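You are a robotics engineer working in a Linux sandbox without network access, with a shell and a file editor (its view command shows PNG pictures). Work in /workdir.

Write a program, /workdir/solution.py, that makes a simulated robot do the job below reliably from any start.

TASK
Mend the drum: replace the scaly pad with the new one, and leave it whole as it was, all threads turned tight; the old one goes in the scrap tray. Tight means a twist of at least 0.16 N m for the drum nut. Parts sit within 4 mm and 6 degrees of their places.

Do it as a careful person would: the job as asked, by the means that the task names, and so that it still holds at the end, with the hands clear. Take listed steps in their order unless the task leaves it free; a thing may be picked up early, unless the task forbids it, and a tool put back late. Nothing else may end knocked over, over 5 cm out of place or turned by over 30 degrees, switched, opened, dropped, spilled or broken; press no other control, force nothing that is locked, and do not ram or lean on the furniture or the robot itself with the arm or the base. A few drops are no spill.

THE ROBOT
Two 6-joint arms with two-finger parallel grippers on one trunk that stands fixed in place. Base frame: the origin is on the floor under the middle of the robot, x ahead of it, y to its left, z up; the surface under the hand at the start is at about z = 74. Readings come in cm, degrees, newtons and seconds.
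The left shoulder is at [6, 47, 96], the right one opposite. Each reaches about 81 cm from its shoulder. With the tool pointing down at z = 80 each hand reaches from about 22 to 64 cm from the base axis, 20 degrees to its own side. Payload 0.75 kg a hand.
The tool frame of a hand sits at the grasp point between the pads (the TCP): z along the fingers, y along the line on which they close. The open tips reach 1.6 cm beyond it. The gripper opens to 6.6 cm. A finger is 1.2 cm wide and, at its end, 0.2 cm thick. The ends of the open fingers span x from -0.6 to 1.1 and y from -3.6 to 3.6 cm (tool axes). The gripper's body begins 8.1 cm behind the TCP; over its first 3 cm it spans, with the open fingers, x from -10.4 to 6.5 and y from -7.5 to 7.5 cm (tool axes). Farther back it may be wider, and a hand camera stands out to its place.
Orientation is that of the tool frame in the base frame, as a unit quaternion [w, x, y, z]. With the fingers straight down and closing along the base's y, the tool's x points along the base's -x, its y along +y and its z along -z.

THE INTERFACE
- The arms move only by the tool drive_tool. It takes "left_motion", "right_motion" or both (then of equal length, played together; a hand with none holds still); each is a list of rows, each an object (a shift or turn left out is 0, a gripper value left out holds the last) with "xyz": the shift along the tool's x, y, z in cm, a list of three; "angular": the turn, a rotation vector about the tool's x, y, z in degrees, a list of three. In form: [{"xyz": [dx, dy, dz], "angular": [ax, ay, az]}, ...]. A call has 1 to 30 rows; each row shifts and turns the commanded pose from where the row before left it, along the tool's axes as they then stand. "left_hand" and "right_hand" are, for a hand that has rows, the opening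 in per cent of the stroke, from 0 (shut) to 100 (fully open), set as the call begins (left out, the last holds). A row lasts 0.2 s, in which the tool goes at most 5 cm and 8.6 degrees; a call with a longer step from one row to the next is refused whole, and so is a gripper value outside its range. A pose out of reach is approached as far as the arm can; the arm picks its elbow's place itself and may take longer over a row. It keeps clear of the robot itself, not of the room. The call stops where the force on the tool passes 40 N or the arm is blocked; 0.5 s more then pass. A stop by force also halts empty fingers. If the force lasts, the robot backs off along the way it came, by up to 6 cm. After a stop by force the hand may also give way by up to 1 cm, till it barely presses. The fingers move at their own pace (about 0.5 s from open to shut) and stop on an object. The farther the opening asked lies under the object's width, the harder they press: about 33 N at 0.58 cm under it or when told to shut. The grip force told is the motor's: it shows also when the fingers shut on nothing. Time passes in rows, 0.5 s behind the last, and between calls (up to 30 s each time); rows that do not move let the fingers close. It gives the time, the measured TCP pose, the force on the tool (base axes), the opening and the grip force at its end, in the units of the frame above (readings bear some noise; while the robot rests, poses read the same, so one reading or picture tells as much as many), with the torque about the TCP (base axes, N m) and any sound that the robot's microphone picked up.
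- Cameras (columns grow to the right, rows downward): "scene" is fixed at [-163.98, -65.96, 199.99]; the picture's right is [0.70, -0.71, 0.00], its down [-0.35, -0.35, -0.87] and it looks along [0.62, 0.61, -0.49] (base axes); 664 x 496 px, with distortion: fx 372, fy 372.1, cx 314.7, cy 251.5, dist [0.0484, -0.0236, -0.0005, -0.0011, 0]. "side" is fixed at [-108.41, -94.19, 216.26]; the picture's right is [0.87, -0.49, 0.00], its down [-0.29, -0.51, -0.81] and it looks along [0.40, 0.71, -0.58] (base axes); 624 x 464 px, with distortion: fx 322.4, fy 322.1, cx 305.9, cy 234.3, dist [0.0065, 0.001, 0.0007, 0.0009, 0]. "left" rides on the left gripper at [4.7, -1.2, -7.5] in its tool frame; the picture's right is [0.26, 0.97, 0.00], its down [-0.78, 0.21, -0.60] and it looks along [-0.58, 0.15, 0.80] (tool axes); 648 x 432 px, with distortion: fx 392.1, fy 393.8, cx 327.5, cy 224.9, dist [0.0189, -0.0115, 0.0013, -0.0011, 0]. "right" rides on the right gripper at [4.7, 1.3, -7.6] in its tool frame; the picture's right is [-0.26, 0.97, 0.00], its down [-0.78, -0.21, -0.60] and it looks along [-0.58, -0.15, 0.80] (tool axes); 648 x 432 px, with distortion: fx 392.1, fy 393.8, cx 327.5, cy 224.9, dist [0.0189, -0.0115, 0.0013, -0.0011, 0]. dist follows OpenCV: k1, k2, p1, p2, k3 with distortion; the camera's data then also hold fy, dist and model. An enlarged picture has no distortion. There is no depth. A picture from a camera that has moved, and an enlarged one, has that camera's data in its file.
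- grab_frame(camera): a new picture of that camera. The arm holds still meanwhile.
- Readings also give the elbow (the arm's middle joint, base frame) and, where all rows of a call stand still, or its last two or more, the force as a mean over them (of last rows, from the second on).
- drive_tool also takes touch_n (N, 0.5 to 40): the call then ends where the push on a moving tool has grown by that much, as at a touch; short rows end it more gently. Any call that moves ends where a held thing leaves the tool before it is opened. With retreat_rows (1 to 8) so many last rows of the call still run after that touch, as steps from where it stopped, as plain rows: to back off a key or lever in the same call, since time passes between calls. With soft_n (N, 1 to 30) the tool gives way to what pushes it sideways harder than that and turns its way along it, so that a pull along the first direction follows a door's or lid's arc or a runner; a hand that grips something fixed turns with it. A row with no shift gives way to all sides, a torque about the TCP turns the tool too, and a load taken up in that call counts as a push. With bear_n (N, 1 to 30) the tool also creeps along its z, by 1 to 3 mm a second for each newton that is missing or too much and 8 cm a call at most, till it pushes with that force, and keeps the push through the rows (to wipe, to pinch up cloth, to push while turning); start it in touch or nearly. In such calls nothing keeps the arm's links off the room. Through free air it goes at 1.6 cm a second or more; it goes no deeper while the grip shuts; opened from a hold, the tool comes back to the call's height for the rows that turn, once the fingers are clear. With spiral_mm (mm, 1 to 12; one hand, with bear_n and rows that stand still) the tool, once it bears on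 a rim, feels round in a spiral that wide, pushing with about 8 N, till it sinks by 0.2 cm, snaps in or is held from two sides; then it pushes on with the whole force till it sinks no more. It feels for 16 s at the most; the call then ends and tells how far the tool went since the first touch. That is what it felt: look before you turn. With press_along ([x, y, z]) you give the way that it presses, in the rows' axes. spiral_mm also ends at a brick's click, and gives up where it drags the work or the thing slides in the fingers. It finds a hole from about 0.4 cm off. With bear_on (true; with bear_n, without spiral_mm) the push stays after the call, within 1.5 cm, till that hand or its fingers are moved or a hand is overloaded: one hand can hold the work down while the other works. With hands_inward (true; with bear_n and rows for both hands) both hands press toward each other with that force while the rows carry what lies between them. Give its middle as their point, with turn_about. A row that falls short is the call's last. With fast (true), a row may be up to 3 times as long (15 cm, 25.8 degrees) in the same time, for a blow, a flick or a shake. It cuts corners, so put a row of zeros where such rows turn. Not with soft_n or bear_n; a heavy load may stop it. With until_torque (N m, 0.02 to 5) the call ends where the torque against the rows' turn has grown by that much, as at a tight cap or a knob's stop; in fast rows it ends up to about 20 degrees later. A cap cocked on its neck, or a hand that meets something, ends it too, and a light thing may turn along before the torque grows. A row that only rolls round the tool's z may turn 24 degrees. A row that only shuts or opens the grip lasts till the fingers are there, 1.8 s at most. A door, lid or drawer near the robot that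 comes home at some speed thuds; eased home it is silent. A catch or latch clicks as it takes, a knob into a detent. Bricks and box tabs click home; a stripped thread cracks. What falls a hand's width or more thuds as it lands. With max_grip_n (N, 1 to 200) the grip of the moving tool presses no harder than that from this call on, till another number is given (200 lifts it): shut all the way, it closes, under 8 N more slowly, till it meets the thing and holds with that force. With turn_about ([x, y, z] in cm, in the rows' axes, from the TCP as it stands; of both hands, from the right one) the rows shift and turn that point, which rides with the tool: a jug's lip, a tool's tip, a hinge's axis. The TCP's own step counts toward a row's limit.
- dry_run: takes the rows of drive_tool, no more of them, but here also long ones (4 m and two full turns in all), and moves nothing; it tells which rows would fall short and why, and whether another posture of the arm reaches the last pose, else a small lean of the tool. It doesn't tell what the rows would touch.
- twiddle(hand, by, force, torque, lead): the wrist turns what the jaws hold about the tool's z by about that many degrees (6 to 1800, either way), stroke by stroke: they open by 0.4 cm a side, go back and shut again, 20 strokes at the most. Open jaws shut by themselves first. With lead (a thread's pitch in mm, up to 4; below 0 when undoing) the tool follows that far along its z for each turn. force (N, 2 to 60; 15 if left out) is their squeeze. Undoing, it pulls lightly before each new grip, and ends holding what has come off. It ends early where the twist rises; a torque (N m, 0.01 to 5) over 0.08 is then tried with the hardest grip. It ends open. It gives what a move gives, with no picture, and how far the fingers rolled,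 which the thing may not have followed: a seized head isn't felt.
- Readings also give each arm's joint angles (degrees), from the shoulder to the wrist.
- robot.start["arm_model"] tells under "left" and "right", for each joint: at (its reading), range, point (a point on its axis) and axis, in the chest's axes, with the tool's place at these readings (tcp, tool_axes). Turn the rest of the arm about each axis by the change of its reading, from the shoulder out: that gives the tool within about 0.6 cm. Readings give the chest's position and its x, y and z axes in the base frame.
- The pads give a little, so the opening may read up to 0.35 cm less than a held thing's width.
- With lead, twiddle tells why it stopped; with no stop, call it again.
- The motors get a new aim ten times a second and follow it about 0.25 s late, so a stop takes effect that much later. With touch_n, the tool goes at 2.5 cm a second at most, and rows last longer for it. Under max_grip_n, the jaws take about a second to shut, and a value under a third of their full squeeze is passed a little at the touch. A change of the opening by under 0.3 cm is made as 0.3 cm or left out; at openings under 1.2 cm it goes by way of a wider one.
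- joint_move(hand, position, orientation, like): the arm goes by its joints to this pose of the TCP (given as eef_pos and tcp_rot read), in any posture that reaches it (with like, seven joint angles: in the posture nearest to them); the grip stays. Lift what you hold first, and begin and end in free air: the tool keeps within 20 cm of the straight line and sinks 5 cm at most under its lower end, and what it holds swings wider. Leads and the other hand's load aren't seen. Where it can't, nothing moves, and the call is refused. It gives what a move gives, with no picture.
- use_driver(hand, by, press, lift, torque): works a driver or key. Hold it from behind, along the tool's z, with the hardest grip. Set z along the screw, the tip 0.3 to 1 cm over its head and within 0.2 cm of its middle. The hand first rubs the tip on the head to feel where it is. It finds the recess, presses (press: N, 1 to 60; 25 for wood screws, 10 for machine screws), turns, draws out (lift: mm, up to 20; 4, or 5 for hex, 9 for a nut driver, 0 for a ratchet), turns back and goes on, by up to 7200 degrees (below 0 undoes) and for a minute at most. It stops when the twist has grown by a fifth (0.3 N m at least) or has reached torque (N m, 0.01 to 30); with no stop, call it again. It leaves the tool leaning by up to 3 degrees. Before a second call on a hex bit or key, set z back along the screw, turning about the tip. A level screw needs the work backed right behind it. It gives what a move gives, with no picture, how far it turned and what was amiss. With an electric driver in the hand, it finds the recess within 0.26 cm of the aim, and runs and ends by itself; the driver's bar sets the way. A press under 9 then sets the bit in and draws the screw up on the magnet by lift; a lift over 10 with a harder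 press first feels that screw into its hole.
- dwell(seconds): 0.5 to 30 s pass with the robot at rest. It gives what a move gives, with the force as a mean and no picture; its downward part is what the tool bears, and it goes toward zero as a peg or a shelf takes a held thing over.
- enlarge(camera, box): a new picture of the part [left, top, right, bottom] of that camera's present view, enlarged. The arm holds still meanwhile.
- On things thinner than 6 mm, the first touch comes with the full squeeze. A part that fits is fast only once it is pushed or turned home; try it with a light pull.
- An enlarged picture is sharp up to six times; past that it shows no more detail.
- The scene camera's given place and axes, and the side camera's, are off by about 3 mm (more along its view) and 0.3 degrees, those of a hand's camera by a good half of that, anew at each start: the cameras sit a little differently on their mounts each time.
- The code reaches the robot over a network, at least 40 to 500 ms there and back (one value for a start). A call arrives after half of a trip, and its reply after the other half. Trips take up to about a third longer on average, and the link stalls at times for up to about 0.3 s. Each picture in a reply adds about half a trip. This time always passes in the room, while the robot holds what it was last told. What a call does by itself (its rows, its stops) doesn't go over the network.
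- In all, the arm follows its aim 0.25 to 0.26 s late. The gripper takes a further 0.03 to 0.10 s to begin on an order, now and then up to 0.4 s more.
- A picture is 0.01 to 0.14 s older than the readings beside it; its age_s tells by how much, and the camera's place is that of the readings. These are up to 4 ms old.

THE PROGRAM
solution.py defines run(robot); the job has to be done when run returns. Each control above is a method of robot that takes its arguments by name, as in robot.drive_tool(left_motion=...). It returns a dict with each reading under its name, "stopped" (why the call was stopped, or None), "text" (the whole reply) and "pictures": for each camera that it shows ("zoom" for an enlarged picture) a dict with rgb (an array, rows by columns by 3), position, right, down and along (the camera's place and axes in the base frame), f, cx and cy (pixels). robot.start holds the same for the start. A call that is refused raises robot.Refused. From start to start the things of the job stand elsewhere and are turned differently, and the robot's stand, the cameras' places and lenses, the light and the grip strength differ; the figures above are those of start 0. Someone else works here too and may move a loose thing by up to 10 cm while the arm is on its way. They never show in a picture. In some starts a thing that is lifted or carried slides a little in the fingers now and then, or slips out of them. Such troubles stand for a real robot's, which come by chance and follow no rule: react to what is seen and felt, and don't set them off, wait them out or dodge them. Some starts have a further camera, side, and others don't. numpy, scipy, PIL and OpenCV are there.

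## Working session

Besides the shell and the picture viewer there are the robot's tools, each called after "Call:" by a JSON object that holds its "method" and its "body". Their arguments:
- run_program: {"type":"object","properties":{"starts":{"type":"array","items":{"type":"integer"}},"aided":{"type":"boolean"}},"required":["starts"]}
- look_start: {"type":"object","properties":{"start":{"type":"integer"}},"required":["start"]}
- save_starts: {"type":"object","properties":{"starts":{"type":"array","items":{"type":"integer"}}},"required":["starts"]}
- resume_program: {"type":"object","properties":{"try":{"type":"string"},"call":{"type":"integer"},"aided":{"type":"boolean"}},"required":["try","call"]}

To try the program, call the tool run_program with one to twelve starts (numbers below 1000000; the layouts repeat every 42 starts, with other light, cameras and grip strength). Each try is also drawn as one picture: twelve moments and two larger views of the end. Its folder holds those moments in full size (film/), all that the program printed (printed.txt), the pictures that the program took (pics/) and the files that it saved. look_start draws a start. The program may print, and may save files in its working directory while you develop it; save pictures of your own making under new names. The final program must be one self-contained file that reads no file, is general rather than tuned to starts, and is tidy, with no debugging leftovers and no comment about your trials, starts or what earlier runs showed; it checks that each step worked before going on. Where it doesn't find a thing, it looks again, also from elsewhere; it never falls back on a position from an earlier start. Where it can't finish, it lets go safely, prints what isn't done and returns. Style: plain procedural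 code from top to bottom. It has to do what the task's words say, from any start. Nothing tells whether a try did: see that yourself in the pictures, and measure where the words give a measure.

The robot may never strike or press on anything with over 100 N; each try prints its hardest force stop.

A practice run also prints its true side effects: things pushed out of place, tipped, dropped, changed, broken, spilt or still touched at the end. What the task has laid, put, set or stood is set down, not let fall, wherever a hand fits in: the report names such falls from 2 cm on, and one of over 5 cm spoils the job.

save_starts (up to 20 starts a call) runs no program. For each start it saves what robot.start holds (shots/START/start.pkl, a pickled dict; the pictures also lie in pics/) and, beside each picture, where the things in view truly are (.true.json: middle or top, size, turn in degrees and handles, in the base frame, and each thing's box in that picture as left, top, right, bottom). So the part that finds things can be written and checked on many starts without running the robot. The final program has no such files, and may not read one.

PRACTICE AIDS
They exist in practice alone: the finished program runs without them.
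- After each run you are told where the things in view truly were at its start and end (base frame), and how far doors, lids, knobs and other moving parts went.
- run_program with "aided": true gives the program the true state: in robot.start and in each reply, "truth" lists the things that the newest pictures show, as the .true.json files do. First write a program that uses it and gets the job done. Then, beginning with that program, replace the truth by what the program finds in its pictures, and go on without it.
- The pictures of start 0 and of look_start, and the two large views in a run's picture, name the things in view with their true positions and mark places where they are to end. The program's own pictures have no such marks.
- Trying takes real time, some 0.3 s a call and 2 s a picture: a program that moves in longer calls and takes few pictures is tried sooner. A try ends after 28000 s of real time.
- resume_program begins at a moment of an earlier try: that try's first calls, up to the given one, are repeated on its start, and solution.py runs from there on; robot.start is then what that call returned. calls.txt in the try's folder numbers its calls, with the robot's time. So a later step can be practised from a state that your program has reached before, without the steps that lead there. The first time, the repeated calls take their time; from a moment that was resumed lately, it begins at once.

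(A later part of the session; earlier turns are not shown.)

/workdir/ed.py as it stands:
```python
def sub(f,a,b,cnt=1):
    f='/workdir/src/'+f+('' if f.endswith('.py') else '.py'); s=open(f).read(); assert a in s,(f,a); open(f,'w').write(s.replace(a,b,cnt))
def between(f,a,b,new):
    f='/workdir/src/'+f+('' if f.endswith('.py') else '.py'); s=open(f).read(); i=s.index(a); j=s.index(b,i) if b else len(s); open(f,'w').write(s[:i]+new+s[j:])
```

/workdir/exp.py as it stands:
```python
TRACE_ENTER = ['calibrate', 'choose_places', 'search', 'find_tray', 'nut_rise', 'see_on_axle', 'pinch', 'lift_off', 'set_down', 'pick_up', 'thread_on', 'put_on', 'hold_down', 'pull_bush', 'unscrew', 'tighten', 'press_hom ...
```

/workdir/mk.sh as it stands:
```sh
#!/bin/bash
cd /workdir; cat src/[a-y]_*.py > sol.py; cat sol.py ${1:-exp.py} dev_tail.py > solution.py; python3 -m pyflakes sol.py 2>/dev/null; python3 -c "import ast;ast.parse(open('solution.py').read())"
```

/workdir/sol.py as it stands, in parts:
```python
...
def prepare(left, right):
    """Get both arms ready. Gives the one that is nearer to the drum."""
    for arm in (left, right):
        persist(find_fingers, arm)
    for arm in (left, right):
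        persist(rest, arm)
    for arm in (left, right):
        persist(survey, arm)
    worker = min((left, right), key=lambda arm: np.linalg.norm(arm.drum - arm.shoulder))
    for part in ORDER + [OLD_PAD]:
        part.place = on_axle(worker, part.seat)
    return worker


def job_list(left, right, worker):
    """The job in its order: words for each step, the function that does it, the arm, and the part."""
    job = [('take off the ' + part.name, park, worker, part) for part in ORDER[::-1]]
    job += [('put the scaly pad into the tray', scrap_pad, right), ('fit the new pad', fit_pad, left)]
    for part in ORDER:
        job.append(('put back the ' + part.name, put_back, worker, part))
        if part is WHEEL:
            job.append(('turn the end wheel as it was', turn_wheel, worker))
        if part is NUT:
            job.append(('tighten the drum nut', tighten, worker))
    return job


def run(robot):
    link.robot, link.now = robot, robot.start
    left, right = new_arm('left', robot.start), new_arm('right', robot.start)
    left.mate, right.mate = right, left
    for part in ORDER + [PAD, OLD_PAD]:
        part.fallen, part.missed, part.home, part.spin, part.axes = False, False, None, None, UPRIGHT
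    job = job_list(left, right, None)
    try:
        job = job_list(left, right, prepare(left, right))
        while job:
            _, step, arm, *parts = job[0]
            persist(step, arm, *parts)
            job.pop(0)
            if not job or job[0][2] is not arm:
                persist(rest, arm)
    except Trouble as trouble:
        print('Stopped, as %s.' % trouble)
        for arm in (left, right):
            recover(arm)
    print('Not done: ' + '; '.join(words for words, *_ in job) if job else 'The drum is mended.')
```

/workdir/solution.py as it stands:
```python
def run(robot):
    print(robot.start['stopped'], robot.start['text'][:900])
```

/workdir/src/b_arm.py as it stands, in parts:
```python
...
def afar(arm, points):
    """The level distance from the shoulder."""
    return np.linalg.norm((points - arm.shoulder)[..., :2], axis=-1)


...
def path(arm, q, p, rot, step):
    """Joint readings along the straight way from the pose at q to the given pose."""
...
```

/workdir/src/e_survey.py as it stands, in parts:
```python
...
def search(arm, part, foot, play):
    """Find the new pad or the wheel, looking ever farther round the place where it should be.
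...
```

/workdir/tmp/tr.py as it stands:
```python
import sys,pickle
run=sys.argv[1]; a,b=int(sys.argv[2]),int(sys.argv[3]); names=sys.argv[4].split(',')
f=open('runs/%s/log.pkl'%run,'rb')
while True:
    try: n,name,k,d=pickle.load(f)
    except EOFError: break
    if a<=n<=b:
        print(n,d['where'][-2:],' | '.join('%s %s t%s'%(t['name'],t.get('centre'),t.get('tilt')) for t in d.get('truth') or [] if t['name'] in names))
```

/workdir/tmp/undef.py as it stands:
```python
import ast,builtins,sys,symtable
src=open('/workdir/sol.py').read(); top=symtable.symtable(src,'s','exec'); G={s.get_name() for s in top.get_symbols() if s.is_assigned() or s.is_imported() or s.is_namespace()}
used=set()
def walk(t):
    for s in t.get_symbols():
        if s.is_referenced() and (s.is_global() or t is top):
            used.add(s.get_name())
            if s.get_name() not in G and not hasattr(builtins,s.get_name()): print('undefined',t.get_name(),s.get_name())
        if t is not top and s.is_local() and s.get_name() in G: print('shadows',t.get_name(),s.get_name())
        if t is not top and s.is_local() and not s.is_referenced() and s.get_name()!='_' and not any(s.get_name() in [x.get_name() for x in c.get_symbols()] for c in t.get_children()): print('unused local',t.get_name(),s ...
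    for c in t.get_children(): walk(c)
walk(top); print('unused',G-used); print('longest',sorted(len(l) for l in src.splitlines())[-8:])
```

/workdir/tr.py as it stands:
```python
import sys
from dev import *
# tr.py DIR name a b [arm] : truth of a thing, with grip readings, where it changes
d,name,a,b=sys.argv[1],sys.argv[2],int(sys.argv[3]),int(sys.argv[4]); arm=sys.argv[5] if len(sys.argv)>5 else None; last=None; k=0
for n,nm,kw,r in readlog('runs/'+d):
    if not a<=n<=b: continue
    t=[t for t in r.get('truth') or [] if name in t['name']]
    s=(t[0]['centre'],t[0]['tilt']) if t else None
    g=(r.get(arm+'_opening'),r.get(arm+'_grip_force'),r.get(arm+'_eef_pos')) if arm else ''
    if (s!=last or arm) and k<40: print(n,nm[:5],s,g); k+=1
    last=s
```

```bash
cd /workdir && python3 - <<'E'
from ed import *
sub('j_job','''    """Get both arms ready. Gives the one that is nearer to the drum."""''','''    """Get both arms ready. Gives the one that is nearer to the drum, and the one that is to fit the new pad:
    the left one, unless it would have to slant its fingers so far that the pad tilts in them."""''')
sub('j_job','''    return worker

''','''    return worker, left if afar(left, left.drum) < 66 else right

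''')
sub('j_job','def job_list(left, right, worker):','def job_list(left, right, worker, fitter):')
sub('j_job','''    job += [('put the scaly pad into the tray', scrap_pad, right), ('fit the new pad', fit_pad, left)]
''','''    job.append(('put the scaly pad into the tray', scrap_pad, right))
    if fitter is right:
        job.append(('bring the new pad within reach', pass_pad, left))
    job.append(('fit the new pad', fit_pad, fitter))
''')
sub('j_job','job_list(left, right, None)','job_list(left, right, left, left)')
sub('j_job','job_list(left, right, prepare(left, right))','job_list(left, right, *prepare(left, right))')
E
sed -i "s/'turn_wheel'\]/'turn_wheel', 'pass_pad']/" exp.py; ./mk.sh; python3 tmp/undef.py | grep undefined; awk 'length>130' sol.py
for d in runs/07[89]_*; do echo $(grep -h "see_hanging  ->" $d/notes.txt | awk '{print $5}') $d $(grep -m1 "locate_pad.*scaly" $d/notes.txt | sed 's/.*scaly pad \[/[/'); done | sort -k3
```

```text
[0.25,0.42] runs/078_start200 [36.3, -6.0, 83.4] t0
[0.12,0.79] runs/078_start206 [36.4, -6.0, 83.4] t0
[0.02,1.22] runs/079_start219 [36.5, -0.9, 83.4] t0
[-0.10,0.52] runs/079_start216 [36.5, -1.0, 83.4] t0
[-0.20,0.51] runs/079_start221 [36.5, -1.0, 83.4] t0
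[0.04,0.10] runs/078_start202 [36.5, -1.0, 83.4] t0
[0.09,0.45] runs/079_start215 [36.5, -1.0, 83.4] t0
[0.14,0.88] runs/078_start196 [36.5, -1.0, 83.4] t0
[0.20,0.39] runs/078_start204 [36.5, -1.0, 83.4] t0
[0.09,1.39] runs/079_start212 [36.5, -6.0, 83.4] t0
[0.25,0.64] runs/079_start211 [36.5, -6.0, 83.4] t0
[0.06,0.88] runs/078_start207 [36.5, 4.0, 83.4] t0
[0.14,1.12] runs/079_start214 [36.5, 4.0, 83.4] t0
[-0.03,0.32] runs/078_start199 [36.5, 9.0, 83.4] t0
[0.48,0.92] runs/078_start203 [36.5, 9.0, 83.4] t0
[0.12,1.78] runs/078_start201 [36.6, -6.0, 83.4] t0
[0.31,3.80] runs/079_start210 [41.4, -5.9, 83.4] t0
[-0.18,0.74] runs/079_start213 [41.5, 3.9, 83.4] t0
[-0.03,0.41] runs/079_start218 [41.5, 4.0, 83.4] t0
[0.08,1.97] runs/079_start217 [41.5, 4.0, 83.4] t0
[0.09,0.93] runs/078_start205 [41.5, 4.0, 83.4] t0
[0.30,1.01] runs/079_start220 [41.5, 4.0, 83.4] t0
[0.05,0.89] runs/078_start198 [41.5, 4.1, 83.4] t0
[0.25,3.75] runs/078_start197 [41.6, 3.9, 83.4] t0
```

Call:
{"method": "run_program", "body": {"starts": [40,82,124,166,208,250], "aided": true}}

```text
start 40: the program ran to its end; ended at 1330 s after 787 calls; force stops 0; side effects: none; picture: runs/086_start40/film.png
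truly, at the start (base frame, cm): new pad middle [48.3, 19.1, 81.2], turned -80.0 degrees; end wheel middle [46.5, -11.0, 90.0], turned -90.0 degrees; scaly pad middle [46.5, -11.0, 83.4], turned -90.0 degrees; scrap top [46.0, -37.5, 75.6], turned -90.0 degrees; scrap tray middle [46.0, -37.5, 76.9], turned -90.0 degrees; drum cage middle [46.5, -11.0, 85.5], turned -90.0 degrees; drum kit board middle [42.0, -11.0, 75.5], turned -90.0 degrees; drum leaflet middle [78.5, -38.0, 87.3], turned -75.0 degrees
truly, at the end (base frame, cm): new pad middle [46.5, -11.0, 83.4], turned -90.0 degrees; end wheel middle [46.5, -11.0, 90.0], turned -90.0 degrees; scaly pad middle [45.7, -37.6, 81.6], turned -88.0 degrees; scrap top [46.0, -37.5, 75.6], turned -90.0 degrees; scrap tray middle [46.0, -37.5, 76.9], turned -90.0 degrees; drum cage middle [46.5, -11.0, 85.5], turned -93.0 degrees; drum kit board middle [42.0, -11.0, 75.5], turned -90.0 degrees
The drum is mended.
calls 787 clock 1329.7 cpu 22

start 82: the program ran to its end; ended at 1404 s after 866 calls; force stops 0; side effects: none; picture: runs/086_start82/film.png
truly, at the start (base frame, cm): new pad middle [48.3, 19.1, 81.2], turned -80.0 degrees; end wheel middle [46.5, -11.0, 90.0], turned -90.0 degrees; thrust collar middle [46.5, -11.0, 91.9], turned -90.0 degrees; drum nut middle [46.5, -11.0, 93.1], turned -90.0 degrees; axle bush middle [46.5, -11.0, 95.0], turned -90.0 degrees; scaly pad middle [46.5, -11.0, 83.4], turned -90.0 degrees; scrap top [46.0, -37.5, 75.6], turned -90.0 degrees; drum cage middle [46.5, -11.0, 85.5], turned -90.0 degrees; drum kit board middle [42.0, -11.0, 75.5], turned -90.0 degrees; scrap tray middle [46.0, -37.5, 76.9], turned -90.0 degrees
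truly, at the end (base frame, cm): new pad middle [46.5, -10.9, 83.4], turned -87.0 degrees; end wheel middle [46.5, -11.1, 90.0], turned -89.0 degrees; thrust collar middle [46.4, -11.0, 91.9], turned 106.0 degrees; drum nut middle [46.5, -11.0, 93.1], turned 23.0 degrees; axle bush middle [46.5, -11.0, 95.0], turned -92.0 degrees; scaly pad middle [46.0, -37.6, 81.6], turned -89.0 degrees; scrap top [46.0, -37.5, 75.6], turned -90.0 degrees; scrap tray middle [46.0, -37.5, 76.9], turned -90.0 degrees; drum cage middle [46.5, -11.0, 85.5], turned -92.0 degrees; drum kit board middle [42.0, -11.0, 75.5], turned -90.0 degrees
Mishap: the thrust collar slipped out of the fingers
The drum is mended.
calls 866 clock 1403.4 cpu 29

start 124: the program ran to its end; ended at 1026 s after 800 calls; force stops 0; side effects: none; picture: runs/086_start124/film.png
truly, at the start (base frame, cm): new pad middle [48.3, 19.1, 81.2], turned -80.0 degrees; end wheel middle [46.5, -11.0, 90.0], turned -90.0 degrees; thrust collar middle [46.5, -11.0, 91.9], turned -90.0 degrees; drum nut middle [46.5, -11.0, 93.1], turned -90.0 degrees; axle bush middle [46.5, -11.0, 95.0], turned -90.0 degrees; scaly pad middle [46.5, -11.0, 83.4], turned -90.0 degrees; scrap top [46.0, -37.5, 75.6], turned -90.0 degrees; drum cage middle [46.5, -11.0, 85.5], turned -90.0 degrees; drum kit board middle [42.0, -11.0, 75.5], turned -90.0 degrees
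truly, at the end (base frame, cm): new pad middle [46.5, -10.9, 83.4], turned -81.0 degrees; end wheel middle [46.5, -11.1, 90.0], turned -88.0 degrees; drum nut middle [46.5, -11.0, 93.1], turned 20.0 degrees; axle bush middle [46.5, -11.0, 95.0], turned -91.0 degrees; scaly pad middle [45.8, -37.1, 81.6], turned -86.0 degrees; scrap top [46.0, -37.5, 75.6], turned -90.0 degrees; scrap tray middle [46.0, -37.5, 76.9], turned -90.0 degrees; drum cage middle [46.5, -11.0, 85.5], turned -92.0 degrees; drum kit board middle [42.0, -11.0, 75.5], turned -90.0 degrees
The drum is mended.
calls 800 clock 1026.0 cpu 20

start 166: the program ran to its end; ended at 1291 s after 756 calls; force stops 0; side effects: none; picture: runs/086_start166/film.png
truly, at the start (base frame, cm): new pad middle [48.3, 19.1, 81.2], turned -80.0 degrees; end wheel middle [46.5, -11.0, 90.0], turned -90.0 degrees; thrust collar middle [46.5, -11.0, 91.9], turned -90.0 degrees; drum nut middle [46.5, -11.0, 93.1], turned -90.0 degrees; axle bush middle [46.5, -11.0, 95.0], turned -90.0 degrees; scaly pad middle [46.5, -11.0, 83.4], turned -90.0 degrees; scrap top [46.0, -37.5, 75.6], turned -90.0 degrees; scrap tray middle [46.0, -37.5, 76.9], turned -90.0 degrees; drum cage middle [46.5, -11.0, 85.5], turned -90.0 degrees; drum kit board middle [42.0, -11.0, 75.5], turned -90.0 degrees
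truly, at the end (base frame, cm): new pad middle [46.4, -11.0, 83.4], turned -84.0 degrees; end wheel middle [46.5, -11.0, 90.0], turned -89.0 degrees; thrust collar middle [46.5, -11.0, 91.9], turned -89.0 degrees; axle bush middle [46.5, -11.0, 95.0], turned -92.0 degrees; scaly pad middle [46.1, -37.0, 81.6], turned -88.0 degrees; scrap top [46.0, -37.5, 75.6], turned -90.0 degrees; scrap tray middle [46.0, -37.5, 76.9], turned -90.0 degrees; drum cage middle [46.5, -11.0, 85.5], turned -93.0 degrees; drum kit board middle [42.0, -11.0, 75.5], turned -90.0 degrees
The drum is mended.
calls 756 clock 1291.0 cpu 24

start 208: the program ran to its end; ended at 1051 s after 739 calls; force stops 0; side effects: none; picture: runs/086_start208/film.png
truly, at the start (base frame, cm): new pad middle [48.3, 19.1, 81.2], turned -80.0 degrees; end wheel middle [46.5, -11.0, 90.0], turned -90.0 degrees; thrust collar middle [46.5, -11.0, 91.9], turned -90.0 degrees; drum nut middle [46.5, -11.0, 93.1], turned -90.0 degrees; axle bush middle [46.5, -11.0, 95.0], turned -90.0 degrees; scaly pad middle [46.5, -11.0, 83.4], turned -90.0 degrees; scrap top [46.0, -37.5, 75.6], turned -90.0 degrees; drum cage middle [46.5, -11.0, 85.5], turned -90.0 degrees; drum kit board middle [42.0, -11.0, 75.5], turned -90.0 degrees; scrap tray middle [46.0, -37.5, 76.9], turned -90.0 degrees
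truly, at the end (base frame, cm): new pad middle [46.5, -11.0, 83.4], turned -84.0 degrees; end wheel middle [46.5, -11.1, 90.0], turned -89.0 degrees; drum nut middle [46.5, -11.0, 93.1], turned 10.0 degrees; axle bush middle [46.5, -11.0, 95.0], turned -92.0 degrees; scaly pad middle [45.9, -37.7, 81.6], turned -88.0 degrees; scrap top [46.0, -37.5, 75.6], turned -90.0 degrees; scrap tray middle [46.0, -37.5, 76.9], turned -90.0 degrees; drum cage middle [46.5, -11.0, 85.5], turned -93.0 degrees; drum kit board middle [42.0, -11.0, 75.5], turned -90.0 degrees
The drum is mended.
calls 739 clock 1051.2 cpu 19

start 250: the program ran to its end; ended at 968 s after 725 calls; force stops 0; side effects: none; picture: runs/086_start250/film.png
truly, at the start (base frame, cm): new pad middle [48.3, 19.1, 81.2], turned -80.0 degrees; end wheel middle [46.5, -11.0, 90.0], turned -90.0 degrees; thrust collar middle [46.5, -11.0, 91.9], turned -90.0 degrees; drum nut middle [46.5, -11.0, 93.1], turned -90.0 degrees; axle bush middle [46.5, -11.0, 95.0], turned -90.0 degrees; scaly pad middle [46.5, -11.0, 83.4], turned -90.0 degrees; scrap top [46.0, -37.5, 75.6], turned -90.0 degrees; drum cage middle [46.5, -11.0, 85.5], turned -90.0 degrees; drum kit board middle [42.0, -11.0, 75.5], turned -90.0 degrees
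truly, at the end (base frame, cm): new pad middle [46.4, -10.9, 83.4], turned -82.0 degrees; end wheel middle [46.5, -11.0, 90.0], turned -89.0 degrees; thrust collar middle [46.5, -11.1, 91.9], turned -96.0 degrees; drum nut middle [46.5, -11.0, 93.1], turned 21.0 degrees; axle bush middle [46.5, -11.0, 95.0], turned -91.0 degrees; scaly pad middle [45.8, -37.6, 81.6], turned -88.0 degrees; scrap top [46.0, -37.5, 75.6], turned -90.0 degrees; scrap tray middle [46.0, -37.5, 76.9], turned -90.0 degrees; drum cage middle [46.5, -11.0, 85.5], turned -93.0 degrees; drum kit board middle [42.0, -11.0, 75.5], turned -90.0 degrees
The drum is mended.
calls 725 clock 967.7 cpu 20
```

```bash
cd /workdir && cp -r src old/src_086 && for d in runs/086_*; do echo $d $(grep -h "see_hanging  ->" $d/notes.txt | awk '{print $5}') $(grep -c "pinch_pad  -> False" $d/notes.txt) $(grep -h "!!" $d/notes.txt | grep -c "out of reach"); done; sed -n '/> pass_pad/,/fit_pad  ->/p' runs/086_start250/notes.txt | grep -v "^.\{12\} *> " | cut -c1-150 | head -50
python3 - <<'E'
import glob,re,collections,pickle,os
st=collections.defaultdict(lambda:[0,0,0,0,set()])
for d in sorted(glob.glob('/workdir/runs/0[3-8]*_start*')):
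    r=int(d.split('/')[-1][:3])
    if r<44 or not os.path.exists(d+'/notes.txt'): continue
    t=open(d+'/notes.txt').read()
    m=re.search(r'locate_pad.*scaly pad \[([-\d.]+), ([-\d.]+), 83',t)
    if not m or '> calibrate' not in t or 'slip_on' not in t: continue
    c=(round((float(m[1])-1.5)/5)*5+1.5,round((float(m[2])+1)/5)*5-1)
    s=st[c]; s[0]+=1; s[1]+=len(re.findall(r'> slip_on',t)); s[2]+=len(re.findall(r"x slip_on Trouble\('the new pad catches",t)); s[3]+=len(re.findall(r"x slip_on Trouble\('the new pad has slid",t)); s[4].add(int(d.split('start')[1])%42)
for c in sorted(st): print(c,st[c])
E
```

```text
runs/086_start124 [0.16,0.61] 0 0
runs/086_start166 [0.33,0.18] 1 0
runs/086_start208 [0.19,0.92] 0 0
runs/086_start250 [-0.15,0.52] 0 0
runs/086_start40 [0.06,0.33] 1 0
runs/086_start82 [0.04,2.15] 0 0
 312  440.3   travel [left,[ 38.88  22.11 112.23],M,3.00] -> True (1) miss [-0.24 -0.15 -0.07] [ 0.4 -0.2 -0. ]
 313  440.3   locate_pad [_,new pad] -> <[48.88 19.61 75.17] t[-0.1  0.1] seen 1.00 sup 0.99> (0) new pad [48.3, 19.1, 81.2] t0
 313  440.3  see_pad  -> None (2) 
 314  442.6   travel [left,[ 52.66  23.12 102.  ],M,3.00] -> True (1) miss [-0.23 -0.06 -0.44] [0.2 0.7 0.1]
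 315  444.0   travel [left,[52.66 23.12 90.46],M,3.00] -> True (1) miss [ 0.12 -0.27 -0.01] [-0.4  0.2 -0.1]
 316  445.3   settle [left,[52.66 23.12 90.06],M,0.20,0.50,3] -> None (1) miss [-0.01 -0.05  0.03] [ 0.3  0.  -0.4]
 318  446.7   travel [left,[52.66 23.12 87.76],M,1.00] -> True (1) miss [-0.04 -0.05  0.15] [ 0.  -0.2 -0.2]
 320  449.1   settle [left,[52.66 23.12 87.46],M,0.10,0.15,6] -> None (2) miss [0.04 0.05 0.09] [ 0.1 -0.   0.2]
 321  451.9   grip [left,0,9] -> 1.65 (1) 6.00
 321  451.9  pinch_pad  -> True (8) 
 322  454.6   travel [left,[52.67 23.17 94.41],M,1.00] -> True (1) miss [ 0.02 -0.   -0.04] [-0.  -0.5 -0.3]
 323  457.9   travel [left,[ 52.67  23.17 112.39],M,1.50] -> True (1) miss [ 0.05  0.03 -0.04] [0.3 0.3 0. ]
 323  457.9  raise_pad  -> None (2) 
 324  461.1   travel [left,[ 37.9    4.17 112.39],M,2.00] -> True (1) miss [-0.35 -0.09 -0.24] [ 0.7 -0.4 -0.2]
 325  464.0   travel [left,[37.9   4.17 91.99],M,2.00] -> True (1) miss [0.19 0.04 0.08] [ 0.3 -0.1  0. ]
 326  466.2   settle [left,[37.9   4.17 88.69],M,0.30,0.40,4] -> None (1) miss [0.13 0.04 0.23] [0.  0.1 0.2]
 333  473.5   dive [left,2.50] -> False (7) [37.89  4.47 87.47] load 2.9
 336  476.5   ease [left] -> None (3) [37.86  4.51 87.46] load -0.6
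 337  477.9   grip [left,3.30] -> 3.33 (1) 0.10
 338  479.8   travel [left,[37.52  5.   92.78],M,1.00] -> True (1) miss [ 0.09 -0.19 -0.05] [-0.3  0.   0.2]
 339  481.0   travel [left,[36.77  5.91 99.6 ],M,3.00] -> True (1) miss [-0.02  0.09  0.06] [-0.3 -0.   0.3]
 339  481.0  stand_pad  -> None (16) 
 340  481.9   travel [left,[ 36.75   6.   102.  ],M,3.00] -> True (1) miss [-0.01 -0.01 -0.05] [-0.  -0.  -0.1]
 341  483.5   travel [left,[ 26.6    7.99 112.22],M,3.00] -> True (1) miss [-0.05 -0.05 -0.1 ] [-0.1 -0.3 -0.2]
 342  483.5   locate_pad [_,new pad] -> <[33.94  1.03 75.22] t[-0.2  0.2] seen 1.00 sup 0.99> (0) new pad [33.1, 0.8, 81.2] t0
 342  483.5  see_pad  -> None (3) 
 342  483.5 pass_pad  -> None (31) 
 343  486.6 travel [left,[ 36.05  36.06 110.  ],M,3.00] -> True (1) miss [-0.14  0.09  0.14] [-0.8  0.5 -0. ]
 344  489.4   travel [right,[ 26.08  -7.48 111.54],M,3.00] -> True (1) miss [ 0.24  0.39 -0.52] [-1.2 -0.2  0.2]
 345  489.4   locate_pad [_,new pad] -> <[34.1   1.07 75.16] t[-0.2  0.1] seen 1.00 sup 0.99> (0) new pad [33.1, 0.8, 81.2] t0
 345  489.4  see_pad  -> None (2) 
 346  492.1   travel [right,[36.91 -3.26 90.45],M,3.00] -> True (1) miss [-0.05 -0.03 -0.1 ] [-0.1  0.6 -0.4]
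 346  492.1   settle [right,[36.91 -3.26 90.05],M,0.20,0.50,3] -> None (0) miss [-0.05 -0.03  0.3 ] [-0.1  0.6 -0.4]
 348  493.6   travel [right,[36.91 -3.26 87.75],M,1.00] -> True (1) miss [ 0.17 -0.06 -0.06] [-0.1 -0.2 -0.1]
 349  494.8   settle [right,[36.91 -3.26 87.45],M,0.10,0.15,6] -> None (1) miss [0.05 0.06 0.06] [ 0.6  0.  -0.2]
 350  497.0   grip [right,0,9] -> 1.80 (1) 5.10
 350  497.0  pinch_pad  -> True (5) 
 351  499.3   travel [right,[36.87 -3.26 94.36],M,1.00] -> True (1) miss [-0.02  0.1   0.12] [ 0.1 -0.   0.2]
 352  502.8   travel [right,[ 36.87  -3.26 112.39],M,1.50] -> True (1) miss [-0.17  0.03 -0.12] [-0.   0.1  0. ]
 352  502.8  raise_pad  -> None (2) 
 353  505.3   travel [right,[ 50.35 -14.88 112.39],M,2.00] -> True (1) miss [ 0.22 -0.41 -0.11] [ 0.3  0.4 -0.4]
 354  507.1   travel [right,[ 50.35 -14.88 103.99],M,1.50] -> True (1) miss [-0.11  0.27  0.04] [-0.1 -0.3  0.7]
 355  509.9    travel [left,[ 33.5    4.41 115.23],M,3.00] -> True (1) miss [ 0.16 -0.29 -0.87] [ 1.6 -0.2  0.1]
 356  509.9   see_hanging  -> [-0.15,0.52] (2) 
 357  512.4   travel [right,[ 50.35 -14.88 101.19],M,1.00] -> True (1) miss [ 0.25 -0.02 -0.09] [-0.2  0.1 -0.2]
 362  518.5   settle [right,[ 50.35 -14.88 100.19],M,0.10,0.30,8,2.20] -> None (5) miss [ 0.05 -0.05  0.02] [-0.3  0.1  0. ]
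 371  527.8   dive [right,2.00] -> False (9) [ 50.79 -15.12  98.96] load 2.6
 375  531.9   ease [right] -> None (4) [ 50.54 -14.87  98.98] load 0.2
 376  534.0   grip [right,1.60,3] -> 1.62 (1) 0.80
 377  535.0    travel [right,[ 50.35 -14.88  97.72],M,0.70] -> True (1) miss [ 0.35 -0.07  0.81] [ 0.6 -1.2 -0.1]
(36.5, -6) [36, 44, 1, 0, {32, 33, 2, 1, 38, 15, 22, 25}]
(36.5, -1) [33, 34, 0, 0, {34, 36, 5, 6, 9, 11, 13, 16, 28}]
(36.5, 4) [19, 21, 0, 0, {4, 21, 14, 39}]
(36.5, 9) [8, 8, 0, 0, {35, 31}]
(41.5, -6) [12, 15, 0, 0, {0, 17, 20}]
(41.5, 4) [54, 61, 2, 0, {3, 37, 7, 8, 10, 12, 18, 19, 23, 24, 27, 29, 30}]
(46.5, -11) [9, 19, 1, 10, {40}]
(46.5, 9) [5, 5, 0, 0, {26}]
```

Call:
{"method": "run_program", "body": {"starts": [278,320,362,252,269,272,283,287,251,292,256,291], "aided": true}}

```text
start 278: the program ran to its end; ended at 982 s after 716 calls; force stops 0; side effects: none; picture: runs/087_start278/film.png
truly, at the start (base frame, cm): new pad middle [46.8, 26.1, 81.2], turned 96.0 degrees; end wheel middle [46.5, 9.0, 90.0], turned -90.0 degrees; thrust collar middle [46.5, 9.0, 91.9], turned -90.0 degrees; drum nut middle [46.5, 9.0, 93.1], turned -90.0 degrees; axle bush middle [46.5, 9.0, 95.0], turned -90.0 degrees; scaly pad middle [46.5, 9.0, 83.4], turned -90.0 degrees; scrap top [46.0, -17.5, 75.6], turned -90.0 degrees; drum cage middle [46.5, 9.0, 85.5], turned -90.0 degrees; scrap tray middle [46.0, -17.5, 76.9], turned -90.0 degrees; drum kit board middle [42.0, 9.0, 75.5], turned -90.0 degrees
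truly, at the end (base frame, cm): new pad middle [46.4, 8.9, 83.4], turned 95.0 degrees; end wheel middle [46.5, 8.9, 90.0], turned -89.0 degrees; drum nut middle [46.5, 9.0, 93.1], turned 23.0 degrees; axle bush middle [46.5, 9.0, 95.0], turned -90.0 degrees; scaly pad middle [47.4, -16.8, 81.6], turned -95.0 degrees; scrap top [46.0, -17.5, 75.6], turned -90.0 degrees; scrap tray middle [46.0, -17.5, 76.9], turned -90.0 degrees; drum cage middle [46.5, 9.0, 85.5], turned -93.0 degrees
The drum is mended.
calls 716 clock 981.8 cpu 13

start 320: the program ran to its end; ended at 963 s after 762 calls; force stops 0; side effects: none; picture: runs/087_start320/film.png
truly, at the start (base frame, cm): new pad middle [46.8, 26.1, 81.2], turned 96.0 degrees; end wheel middle [46.5, 9.0, 90.0], turned -90.0 degrees; thrust collar middle [46.5, 9.0, 91.9], turned -90.0 degrees; drum nut middle [46.5, 9.0, 93.1], turned -90.0 degrees; axle bush middle [46.5, 9.0, 95.0], turned -90.0 degrees; scaly pad middle [46.5, 9.0, 83.4], turned -90.0 degrees; scrap top [46.0, -17.5, 75.6], turned -90.0 degrees; drum cage middle [46.5, 9.0, 85.5], turned -90.0 degrees; drum kit board middle [42.0, 9.0, 75.5], turned -90.0 degrees; scrap tray middle [46.0, -17.5, 76.9], turned -90.0 degrees
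truly, at the end (base frame, cm): new pad middle [46.4, 9.0, 83.4], turned 93.0 degrees; end wheel middle [46.5, 9.0, 90.0], turned -88.0 degrees; thrust collar middle [46.5, 9.1, 91.9], turned -88.0 degrees; drum nut middle [46.5, 9.0, 93.1], turned -160.0 degrees; axle bush middle [46.5, 9.0, 95.0], turned -88.0 degrees; scaly pad middle [47.0, -16.5, 81.6], turned -91.0 degrees; scrap top [46.0, -17.5, 75.6], turned -90.0 degrees; scrap tray middle [46.0, -17.5, 76.9], turned -90.0 degrees; drum cage middle [46.5, 9.0, 85.5], turned -91.0 degrees
The drum is mended.
calls 762 clock 962.6 cpu 13

start 362: the program ran to its end; ended at 1017 s after 784 calls; force stops 0; side effects: none; picture: runs/087_start362/film.png
truly, at the start (base frame, cm): new pad middle [46.8, 26.1, 81.2], turned 96.0 degrees; end wheel middle [46.5, 9.0, 90.0], turned -90.0 degrees; drum nut middle [46.5, 9.0, 93.1], turned -90.0 degrees; axle bush middle [46.5, 9.0, 95.0], turned -90.0 degrees; scaly pad middle [46.5, 9.0, 83.4], turned -90.0 degrees; scrap top [46.0, -17.5, 75.6], turned -90.0 degrees; scrap tray middle [46.0, -17.5, 76.9], turned -90.0 degrees; drum cage middle [46.5, 9.0, 85.5], turned -90.0 degrees; drum kit board middle [42.0, 9.0, 75.5], turned -90.0 degrees
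truly, at the end (base frame, cm): new pad middle [46.4, 8.9, 83.4], turned 94.0 degrees; end wheel middle [46.5, 9.0, 90.0], turned -87.0 degrees; thrust collar middle [46.5, 8.9, 91.9], turned -87.0 degrees; drum nut middle [46.5, 9.0, 93.1], turned 121.0 degrees; axle bush middle [46.5, 9.0, 95.0], turned -89.0 degrees; scaly pad middle [47.8, -16.6, 81.6], turned -89.0 degrees; scrap top [46.0, -17.5, 75.6], turned -90.0 degrees; scrap tray middle [46.0, -17.5, 76.9], turned -90.0 degrees; drum cage middle [46.5, 9.0, 85.5], turned -92.0 degrees
The drum is mended.
calls 784 clock 1017.1 cpu 12

start 252: the program ran to its end; ended at 1005 s after 745 calls; force stops 0; side effects: none; picture: runs/087_start252/film.png
truly, at the start (base frame, cm): new pad middle [49.1, 24.1, 81.2], turned -151.0 degrees; end wheel middle [41.5, -6.0, 90.0], turned -90.0 degrees; thrust collar middle [41.5, -6.0, 91.9], turned -90.0 degrees; drum nut middle [41.5, -6.0, 93.1], turned -90.0 degrees; scaly pad middle [41.5, -6.0, 83.4], turned -90.0 degrees; scrap top [41.0, -32.5, 75.6], turned -90.0 degrees; drum cage middle [41.5, -6.0, 85.5], turned -90.0 degrees; drum kit board middle [37.0, -6.0, 75.5], turned -90.0 degrees; scrap tray middle [41.0, -32.5, 76.9], turned -90.0 degrees
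truly, at the end (base frame, cm): new pad middle [41.4, -6.0, 83.4], turned -157.0 degrees; end wheel middle [41.6, -6.0, 90.0], turned -89.0 degrees; drum nut middle [41.5, -6.0, 93.1], turned 29.0 degrees; scaly pad middle [41.2, -32.6, 81.6], turned -89.0 degrees; scrap top [41.0, -32.5, 75.6], turned -90.0 degrees; scrap tray middle [41.0, -32.5, 76.9], turned -90.0 degrees; drum cage middle [41.5, -6.0, 85.5], turned -92.0 degrees; drum leaflet middle [70.1, -36.6, 87.3], turned -104.0 degrees
The drum is mended.
calls 745 clock 1005.0 cpu 13

start 269: the program ran to its end; ended at 1122 s after 851 calls; force stops 0; side effects: none; picture: runs/087_start269/film.png
truly, at the start (base frame, cm): new pad middle [43.5, 27.9, 81.2], turned -29.0 degrees; end wheel middle [41.5, -6.0, 90.0], turned -90.0 degrees; thrust collar middle [41.5, -6.0, 91.9], turned -90.0 degrees; drum nut middle [41.5, -6.0, 93.1], turned -90.0 degrees; axle bush middle [41.5, -6.0, 95.0], turned -90.0 degrees; scaly pad middle [41.5, -6.0, 83.4], turned -90.0 degrees; scrap top [41.0, -32.5, 75.6], turned -90.0 degrees; drum cage middle [41.5, -6.0, 85.5], turned -90.0 degrees; drum kit board middle [37.0, -6.0, 75.5], turned -90.0 degrees; scrap tray middle [41.0, -32.5, 76.9], turned -90.0 degrees
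truly, at the end (base frame, cm): new pad middle [41.4, -6.1, 83.4], turned -35.0 degrees; end wheel middle [41.5, -6.0, 90.0], turned -91.0 degrees; drum nut middle [41.5, -6.0, 93.1], turned 31.0 degrees; axle bush middle [41.5, -6.0, 95.0], turned -88.0 degrees; scaly pad middle [40.8, -32.7, 81.6], turned -85.0 degrees; scrap top [41.0, -32.5, 75.6], turned -90.0 degrees; scrap tray middle [41.0, -32.5, 76.9], turned -90.0 degrees; drum cage middle [41.5, -6.0, 85.5], turned -92.0 degrees
The drum is mended.
calls 851 clock 1122.0 cpu 13

start 272: the program ran to its end; ended at 977 s after 705 calls; force stops 0; side effects: none; picture: runs/087_start272/film.png
truly, at the start (base frame, cm): new pad middle [50.2, 13.1, 81.2], turned -76.0 degrees; end wheel middle [41.5, -6.0, 90.0], turned -90.0 degrees; drum nut middle [41.5, -6.0, 93.1], turned -90.0 degrees; axle bush middle [41.5, -6.0, 95.0], turned -90.0 degrees; scaly pad middle [41.5, -6.0, 83.4], turned -90.0 degrees; scrap top [41.0, -32.5, 75.6], turned -90.0 degrees; drum cage middle [41.5, -6.0, 85.5], turned -90.0 degrees; drum kit board middle [37.0, -6.0, 75.5], turned -90.0 degrees; scrap tray middle [41.0, -32.5, 76.9], turned -90.0 degrees
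truly, at the end (base frame, cm): new pad middle [41.4, -6.1, 83.4], turned -80.0 degrees; end wheel middle [41.5, -6.0, 90.0], turned -91.0 degrees; drum nut middle [41.5, -6.0, 93.1], turned -30.0 degrees; axle bush middle [41.5, -6.0, 95.0], turned -88.0 degrees; scaly pad middle [41.1, -32.7, 81.6], turned -86.0 degrees; scrap top [41.0, -32.5, 75.6], turned -90.0 degrees; scrap tray middle [41.0, -32.5, 76.9], turned -90.0 degrees; drum cage middle [41.5, -6.0, 85.5], turned -92.0 degrees
The drum is mended.
calls 705 clock 976.4 cpu 12

start 283: the program ran to its end; ended at 913 s after 639 calls; force stops 0; side effects: none; picture: runs/087_start283/film.png
truly, at the start (base frame, cm): new pad middle [38.8, 37.6, 81.2], turned -143.0 degrees; end wheel middle [36.5, 9.0, 90.0], turned -90.0 degrees; thrust collar middle [36.5, 9.0, 91.9], turned -90.0 degrees; drum nut middle [36.5, 9.0, 93.1], turned -90.0 degrees; axle bush middle [36.5, 9.0, 95.0], turned -90.0 degrees; scaly pad middle [36.5, 9.0, 83.4], turned -90.0 degrees; scrap top [36.0, -17.5, 75.6], turned -90.0 degrees; drum cage middle [36.5, 9.0, 85.5], turned -90.0 degrees; scrap tray middle [36.0, -17.5, 76.9], turned -90.0 degrees; drum kit board middle [32.0, 9.0, 75.5], turned -90.0 degrees
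truly, at the end (base frame, cm): new pad middle [36.4, 8.9, 83.4], turned -145.0 degrees; end wheel middle [36.5, 9.0, 90.0], turned -87.0 degrees; thrust collar middle [36.5, 9.0, 91.9], turned -87.0 degrees; drum nut middle [36.5, 9.0, 93.1], turned 30.0 degrees; axle bush middle [36.5, 9.0, 95.0], turned -91.0 degrees; scaly pad middle [35.9, -17.0, 81.6], turned -87.0 degrees; scrap top [36.0, -17.5, 75.6], turned -90.0 degrees; scrap tray middle [36.0, -17.5, 76.9], turned -90.0 degrees; drum cage middle [36.5, 9.0, 85.5], turned -92.0 degrees; drum kit board middle [32.0, 9.0, 75.5], turned -90.0 degrees
The drum is mended.
calls 639 clock 912.9 cpu 12

start 287: the program ran to its end; ended at 1026 s after 698 calls; force stops 0; side effects: none; picture: runs/087_start287/film.png
truly, at the start (base frame, cm): new pad middle [33.9, 37.5, 81.2], turned 37.0 degrees; end wheel middle [36.5, 9.0, 90.0], turned -90.0 degrees; thrust collar middle [36.5, 9.0, 91.9], turned -90.0 degrees; drum nut middle [36.5, 9.0, 93.1], turned -90.0 degrees; axle bush middle [36.5, 9.0, 95.0], turned -90.0 degrees; scaly pad middle [36.5, 9.0, 83.4], turned -90.0 degrees; scrap top [36.0, -17.5, 75.6], turned -90.0 degrees; drum cage middle [36.5, 9.0, 85.5], turned -90.0 degrees; scrap tray middle [36.0, -17.5, 76.9], turned -90.0 degrees; drum kit board middle [32.0, 9.0, 75.5], turned -90.0 degrees
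truly, at the end (base frame, cm): new pad middle [36.4, 9.0, 83.4], turned 34.0 degrees; end wheel middle [36.5, 9.0, 90.0], turned -88.0 degrees; thrust collar middle [36.5, 9.0, 91.9], turned -83.0 degrees; drum nut middle [36.5, 9.0, 93.1], turned 22.0 degrees; axle bush middle [36.5, 9.0, 95.0], turned -90.0 degrees; scaly pad middle [36.3, -17.4, 81.6], turned -88.0 degrees; scrap top [36.0, -17.5, 75.6], turned -90.0 degrees; scrap tray middle [36.0, -17.5, 76.9], turned -90.0 degrees; drum cage middle [36.5, 9.0, 85.5], turned -92.0 degrees
The drum is mended.
calls 698 clock 1025.7 cpu 12

start 251: the program ran to its end; ended at 929 s after 738 calls; force stops 0; side effects: none; picture: runs/087_start251/film.png
truly, at the start (base frame, cm): new pad middle [32.0, 16.0, 81.2], turned 107.0 degrees; end wheel middle [36.5, -1.0, 90.0], turned -90.0 degrees; drum nut middle [36.5, -1.0, 93.1], turned -90.0 degrees; axle bush middle [36.5, -1.0, 95.0], turned -90.0 degrees; scaly pad middle [36.5, -1.0, 83.4], turned -90.0 degrees; scrap top [36.0, -27.5, 75.6], turned -90.0 degrees; drum cage middle [36.5, -1.0, 85.5], turned -90.0 degrees; drum kit board middle [32.0, -1.0, 75.5], turned -90.0 degrees; scrap tray middle [36.0, -27.5, 76.9], turned -90.0 degrees
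truly, at the end (base frame, cm): new pad middle [36.5, -1.1, 83.4], turned 105.0 degrees; end wheel middle [36.5, -1.0, 90.0], turned -93.0 degrees; scaly pad middle [36.2, -28.0, 81.6], turned -89.0 degrees; scrap top [36.0, -27.5, 75.6], turned -90.0 degrees; scrap tray middle [36.0, -27.5, 76.9], turned -90.0 degrees; drum leaflet middle [65.2, -30.6, 87.3], turned -81.0 degrees
The drum is mended.
calls 738 clock 929.1 cpu 12

start 292: the program ran to its end; ended at 988 s after 729 calls; force stops 0; side effects: none; picture: runs/087_start292/film.png
truly, at the start (base frame, cm): new pad middle [48.3, 19.1, 81.2], turned -80.0 degrees; end wheel middle [46.5, -11.0, 90.0], turned -90.0 degrees; thrust collar middle [46.5, -11.0, 91.9], turned -90.0 degrees; drum nut middle [46.5, -11.0, 93.1], turned -90.0 degrees; axle bush middle [46.5, -11.0, 95.0], turned -90.0 degrees; scaly pad middle [46.5, -11.0, 83.4], turned -90.0 degrees; scrap top [46.0, -37.5, 75.6], turned -90.0 degrees; drum cage middle [46.5, -11.0, 85.5], turned -90.0 degrees; drum kit board middle [42.0, -11.0, 75.5], turned -90.0 degrees
truly, at the end (base frame, cm): new pad middle [46.4, -11.0, 83.4], turned -89.0 degrees; end wheel middle [46.5, -11.1, 90.0], turned -90.0 degrees; thrust collar middle [46.5, -11.1, 91.9], turned -90.0 degrees; drum nut middle [46.5, -11.0, 93.1], turned -18.0 degrees; axle bush middle [46.5, -11.0, 95.0], turned -91.0 degrees; scaly pad middle [45.7, -37.1, 81.6], turned -86.0 degrees; scrap top [46.0, -37.5, 75.6], turned -90.0 degrees; scrap tray middle [46.0, -37.5, 76.9], turned -90.0 degrees; drum cage middle [46.5, -11.0, 85.5], turned -93.0 degrees; drum kit board middle [42.0, -11.0, 75.5], turned -90.0 degrees
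The drum is mended.
calls 729 clock 987.8 cpu 13

start 256: the program ran to its end; ended at 1131 s after 704 calls; force stops 0; side effects: none; picture: runs/087_start256/film.png
truly, at the start (base frame, cm): new pad middle [39.0, 31.8, 81.2], turned 137.0 degrees; end wheel middle [36.5, 4.0, 90.0], turned -90.0 degrees; thrust collar middle [36.5, 4.0, 91.9], turned -90.0 degrees; drum nut middle [36.5, 4.0, 93.1], turned -90.0 degrees; axle bush middle [36.5, 4.0, 95.0], turned -90.0 degrees; scaly pad middle [36.5, 4.0, 83.4], turned -90.0 degrees; scrap top [36.0, -22.5, 75.6], turned -90.0 degrees; drum cage middle [36.5, 4.0, 85.5], turned -90.0 degrees; scrap tray middle [36.0, -22.5, 76.9], turned -90.0 degrees; drum kit board middle [32.0, 4.0, 75.5], turned -90.0 degrees
truly, at the end (base frame, cm): new pad middle [36.4, 4.0, 83.4], turned 138.0 degrees; end wheel middle [36.4, 4.1, 90.0], turned -87.0 degrees; drum nut middle [36.9, 49.9, 74.7], turned 71.0 degrees; axle bush middle [32.1, 54.2, 74.9], turned -20.0 degrees; scaly pad middle [35.9, -22.5, 81.6], turned -86.0 degrees; scrap top [36.0, -22.5, 75.6], turned -90.0 degrees; scrap tray middle [36.0, -22.5, 76.9], turned -90.0 degrees
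Mishap: the drum nut slipped out of the fingers
Mishap: the thrust collar slipped out of the fingers
Mishap: the thrust collar was not found
Mishap: the thrust collar was not found
Mishap: the thrust collar was not found
Mishap: the thrust collar was not found
Mishap: the thrust collar was not found
Mishap: the thrust collar was not found
Mishap: the thrust collar was not found
Stopped, as the thrust collar was not found.
Not done: put back the thrust collar; put back the drum nut; tighten the drum nut; put back the axle bush
calls 704 clock 1130.6 cpu 26

start 291: the program ran to its end; ended at 1080 s after 745 calls; force stops 0; side effects: none; picture: runs/087_start291/film.png
truly, at the start (base frame, cm): new pad middle [37.9, 23.4, 81.2], turned 66.0 degrees; end wheel middle [36.5, 4.0, 90.0], turned -90.0 degrees; thrust collar middle [36.5, 4.0, 91.9], turned -90.0 degrees; drum nut middle [36.5, 4.0, 93.1], turned -90.0 degrees; axle bush middle [36.5, 4.0, 95.0], turned -90.0 degrees; scaly pad middle [36.5, 4.0, 83.4], turned -90.0 degrees; scrap top [36.0, -22.5, 75.6], turned -90.0 degrees; drum cage middle [36.5, 4.0, 85.5], turned -90.0 degrees; drum kit board middle [32.0, 4.0, 75.5], turned -90.0 degrees; scrap tray middle [36.0, -22.5, 76.9], turned -90.0 degrees
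truly, at the end (base frame, cm): new pad middle [36.5, 4.1, 83.4], turned 63.0 degrees; end wheel middle [36.5, 3.9, 90.0], turned -89.0 degrees; drum nut middle [36.5, 4.0, 93.1], turned -46.0 degrees; axle bush middle [36.5, 4.0, 95.0], turned -99.0 degrees; scaly pad middle [35.4, -23.4, 81.6], turned -89.0 degrees; scrap top [36.0, -22.5, 75.6], turned -90.0 degrees; drum leaflet middle [59.3, -30.4, 87.3], turned -90.0 degrees; scrap tray middle [36.0, -22.5, 76.9], turned -90.0 degrees; drum cage middle [36.5, 4.0, 85.5], turned -92.0 degrees
The drum is mended.
calls 745 clock 1080.4 cpu 13
```

```bash
cd /workdir && grep -n "!!\| x " runs/087_start256/notes.txt | cut -c1-150 | head -12; n=$(grep "x .*thrust collar slipped" runs/087_start256/notes.txt | head -1 | awk '{print $1}'); echo $n; grep -B12 -m1 "x .*thrust collar slipped" runs/087_start256/notes.txt | cut -c1-150; python3 tmp/tr.py 087_start256 $((n-3)) $((n+40)) "thrust collar" | awk 'NF>4' | head -20
```

```text
73:  58   75.3   !! ['heard: pop']
209: 168  263.1    !! ['heard: thud', 'stopped in row 3 (left hand): the held thing left the tool; the commanded pose is now the measured one']
210: 168  264.4   x travel Trouble('the drum nut slipped out of the fingers')
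211: 168  264.4  x set_down Trouble('the drum nut slipped out of the fingers')
212: 168  264.4 x park Trouble('the drum nut slipped out of the fingers')
586: 454  650.9     !! ['heard: thud', 'stopped in row 7 (left hand): the held thing left the tool; the commanded pose is now the measured one']
587: 454  653.3    x travel Trouble('the thrust collar slipped out of the fingers')
588: 454  653.3   x thread_on Trouble('the thrust collar slipped out of the fingers')
589: 454  653.3  x put_on Trouble('the thrust collar slipped out of the fingers')
590: 454  653.3 x put_back Trouble('the thrust collar slipped out of the fingers')
617: 488  720.5   x hunt Astray('the thrust collar was not found')
618: 488  720.5  x pick_up Astray('the thrust collar was not found')
454
 450  647.5    settle [left,[35.93 59.47 76.02],M,0.08,0.12,8,2.20] -> None (5) miss [-0.06  0.   -0.04] [ 0.1 -0.1 -0.1]
 450  647.5    settle [left,[35.93 59.47 76.02],M,0.14,0.17,8,2.20] -> None (0) miss [-0.06  0.   -0.04] [ 0.1 -0.1 -0.1]
 450  647.5    settle [left,[35.93 59.47 76.02],M,0.18,0.22,8,2.20] -> None (0) miss [-0.06  0.   -0.04] [ 0.1 -0.1 -0.1]
 451  649.0    grip [left,0] -> 1.94 (1) 32.90
 451  649.0   pinch  -> None (6) 
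 452  650.9   travel [left,[35.9  59.45 79.98],M,1.00] -> True (1) miss [-0.05  0.03  0.08] [ 0.   0.1 -0.2]
 453  650.9    refit [_,thrust collar,[35.84 59.49 78.12],M,[0.30,0.08,0.20,0.15,0.15,10],[[0.23 0.09 0.35],[0.27 0.11 0.05],[ 0.32  0.13 -0.25],[ 0.3
 453  650.9   see_held [left,_] -> None (0) [0.36 0.03 1.9 ] [-9.5  0.1]
 453  650.9  pick_up  -> None (13) 
 453  650.9  > put_on [left,91.40]
 453  650.9   > thread_on [left]
 454  650.9     !! ['heard: thud', 'stopped in row 7 (left hand): the held thing left the tool; the commanded pose is now the measured one']
 454  653.3    x travel Trouble('the thrust collar slipped out of the fingers')
451 ['pinch', 'grip'] thrust collar [35.6, 59.5, 74.5] t0
452 ['pick_up', 'travel'] thrust collar [35.5, 59.6, 78.6] t1
453 ['put_back', 'pick_up'] thrust collar [35.5, 59.6, 78.6] t1
454 ['thread_on', 'travel'] thrust collar [17.6, 51.6, 75.4] t88
455 ['free_hand', 'travel'] thrust collar [12.7, 53.0, 75.0] t90
456 ['see_on_axle', 'travel'] thrust collar [12.7, 53.0, 75.0] t90
```

```bash
cd /workdir && ./mk.sh && cp sol.py solution.py && cp sol.py old/final_088.py && diff old/final_080.py sol.py | grep '^>' | cut -c1-140 | head -70
```

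```text
> def afar(arm, points):
>     """The level distance from the shoulder."""
>     return np.linalg.norm((points - arm.shoulder)[..., :2], axis=-1)
> 
> 
>         away = afar(arm, places)
>     return afar(arm, place) < 60 + margin and STAND[0] - margin < place[0] < 60 + margin
>     persist(rest, arm)
> def rise_from_axle(arm):
>         rise_from_axle(arm)
>     rise_from_axle(arm)
> def usual_grip(arm, *places):
>     """The grip with which an upright pad is carried between these places, given as other_grip() gives one."""
>         if all(stretch(arm, at_height(place, PAD_CARRY) + offset, rot) < 58.3 for place in places):
> def pinch_pad(arm, pad, usual, goal):
>     """Take a pad that has just been measured by its wall, to carry it to goal. False if it wasn't there to be taken."""
>     (offset, rot), upright, level = usual_grip(arm, pad.place, goal) if usual else other_grip(arm, pad)
>         if pinch_pad(arm, OLD_PAD, usual, OLD_PAD.home):
> def stands_ready(arm, leeway):
>     """Whether the new pad stands near its home, with room for the usual grip."""
>     offset, rot = usual_grip(arm, PAD.place)[0]
>     room = min(finger_room(arm, PAD, PAD.place + offset, rot), off_axle(arm, PAD.place) - 12.5)
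>     return stands_at(PAD, PAD.home, leeway) and room > 0
> 
> 
> def pass_pad(arm):
>     """Stand the new pad on that free place of the board, beside the drum, which both arms reach best."""
>     ring = at_height(arm.drum, BOARD) + circle(0, 0, 17.5, 0, 72)[0]
>     free = ring[(off_board(arm, ring) < -7) & (off_tray(ring) > 8) & (ring[:, 0] > STAND[0] + 8)]
>     PAD.home = min(free, key=lambda place: max(afar(arm, place), afar(arm.mate, place)), default=PAD.home)
>     for _ in range(6):
>         see_pad(arm, PAD)
>         if stands_at(PAD, PAD.home, 2.5) and not PAD.fallen:
>             return
>         if pinch_pad(arm, PAD, stands_ready(arm, 40), PAD.home):
>             raise_pad(arm)
>             stand_pad(arm)
>     raise Trouble('the new pad does not get within reach of the other arm')
> 
> 
>         ready = stands_ready(arm, 12)
>         if not pinch_pad(arm, PAD, ready or stands_at(PAD, on_axle(arm, PAD.seat), 2), arm.drum):
>             persist(rest, arm.mate)
>         ease(arm)
>         open_on(arm, 2)
>         rise_from_axle(arm)
>     """Get both arms ready. Gives the one that is nearer to the drum, and the one that is to fit the new pad:
>     the left one, unless it would have to slant its fingers so far that the pad tilts in them."""
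>     return worker, left if afar(left, left.drum) < 66 else right
> def job_list(left, right, worker, fitter):
>     job.append(('put the scaly pad into the tray', scrap_pad, right))
>     if fitter is right:
>         job.append(('bring the new pad within reach', pass_pad, left))
>     job.append(('fit the new pad', fit_pad, fitter))
>     job = job_list(left, right, left, left)
>         job = job_list(left, right, *prepare(left, right))
```

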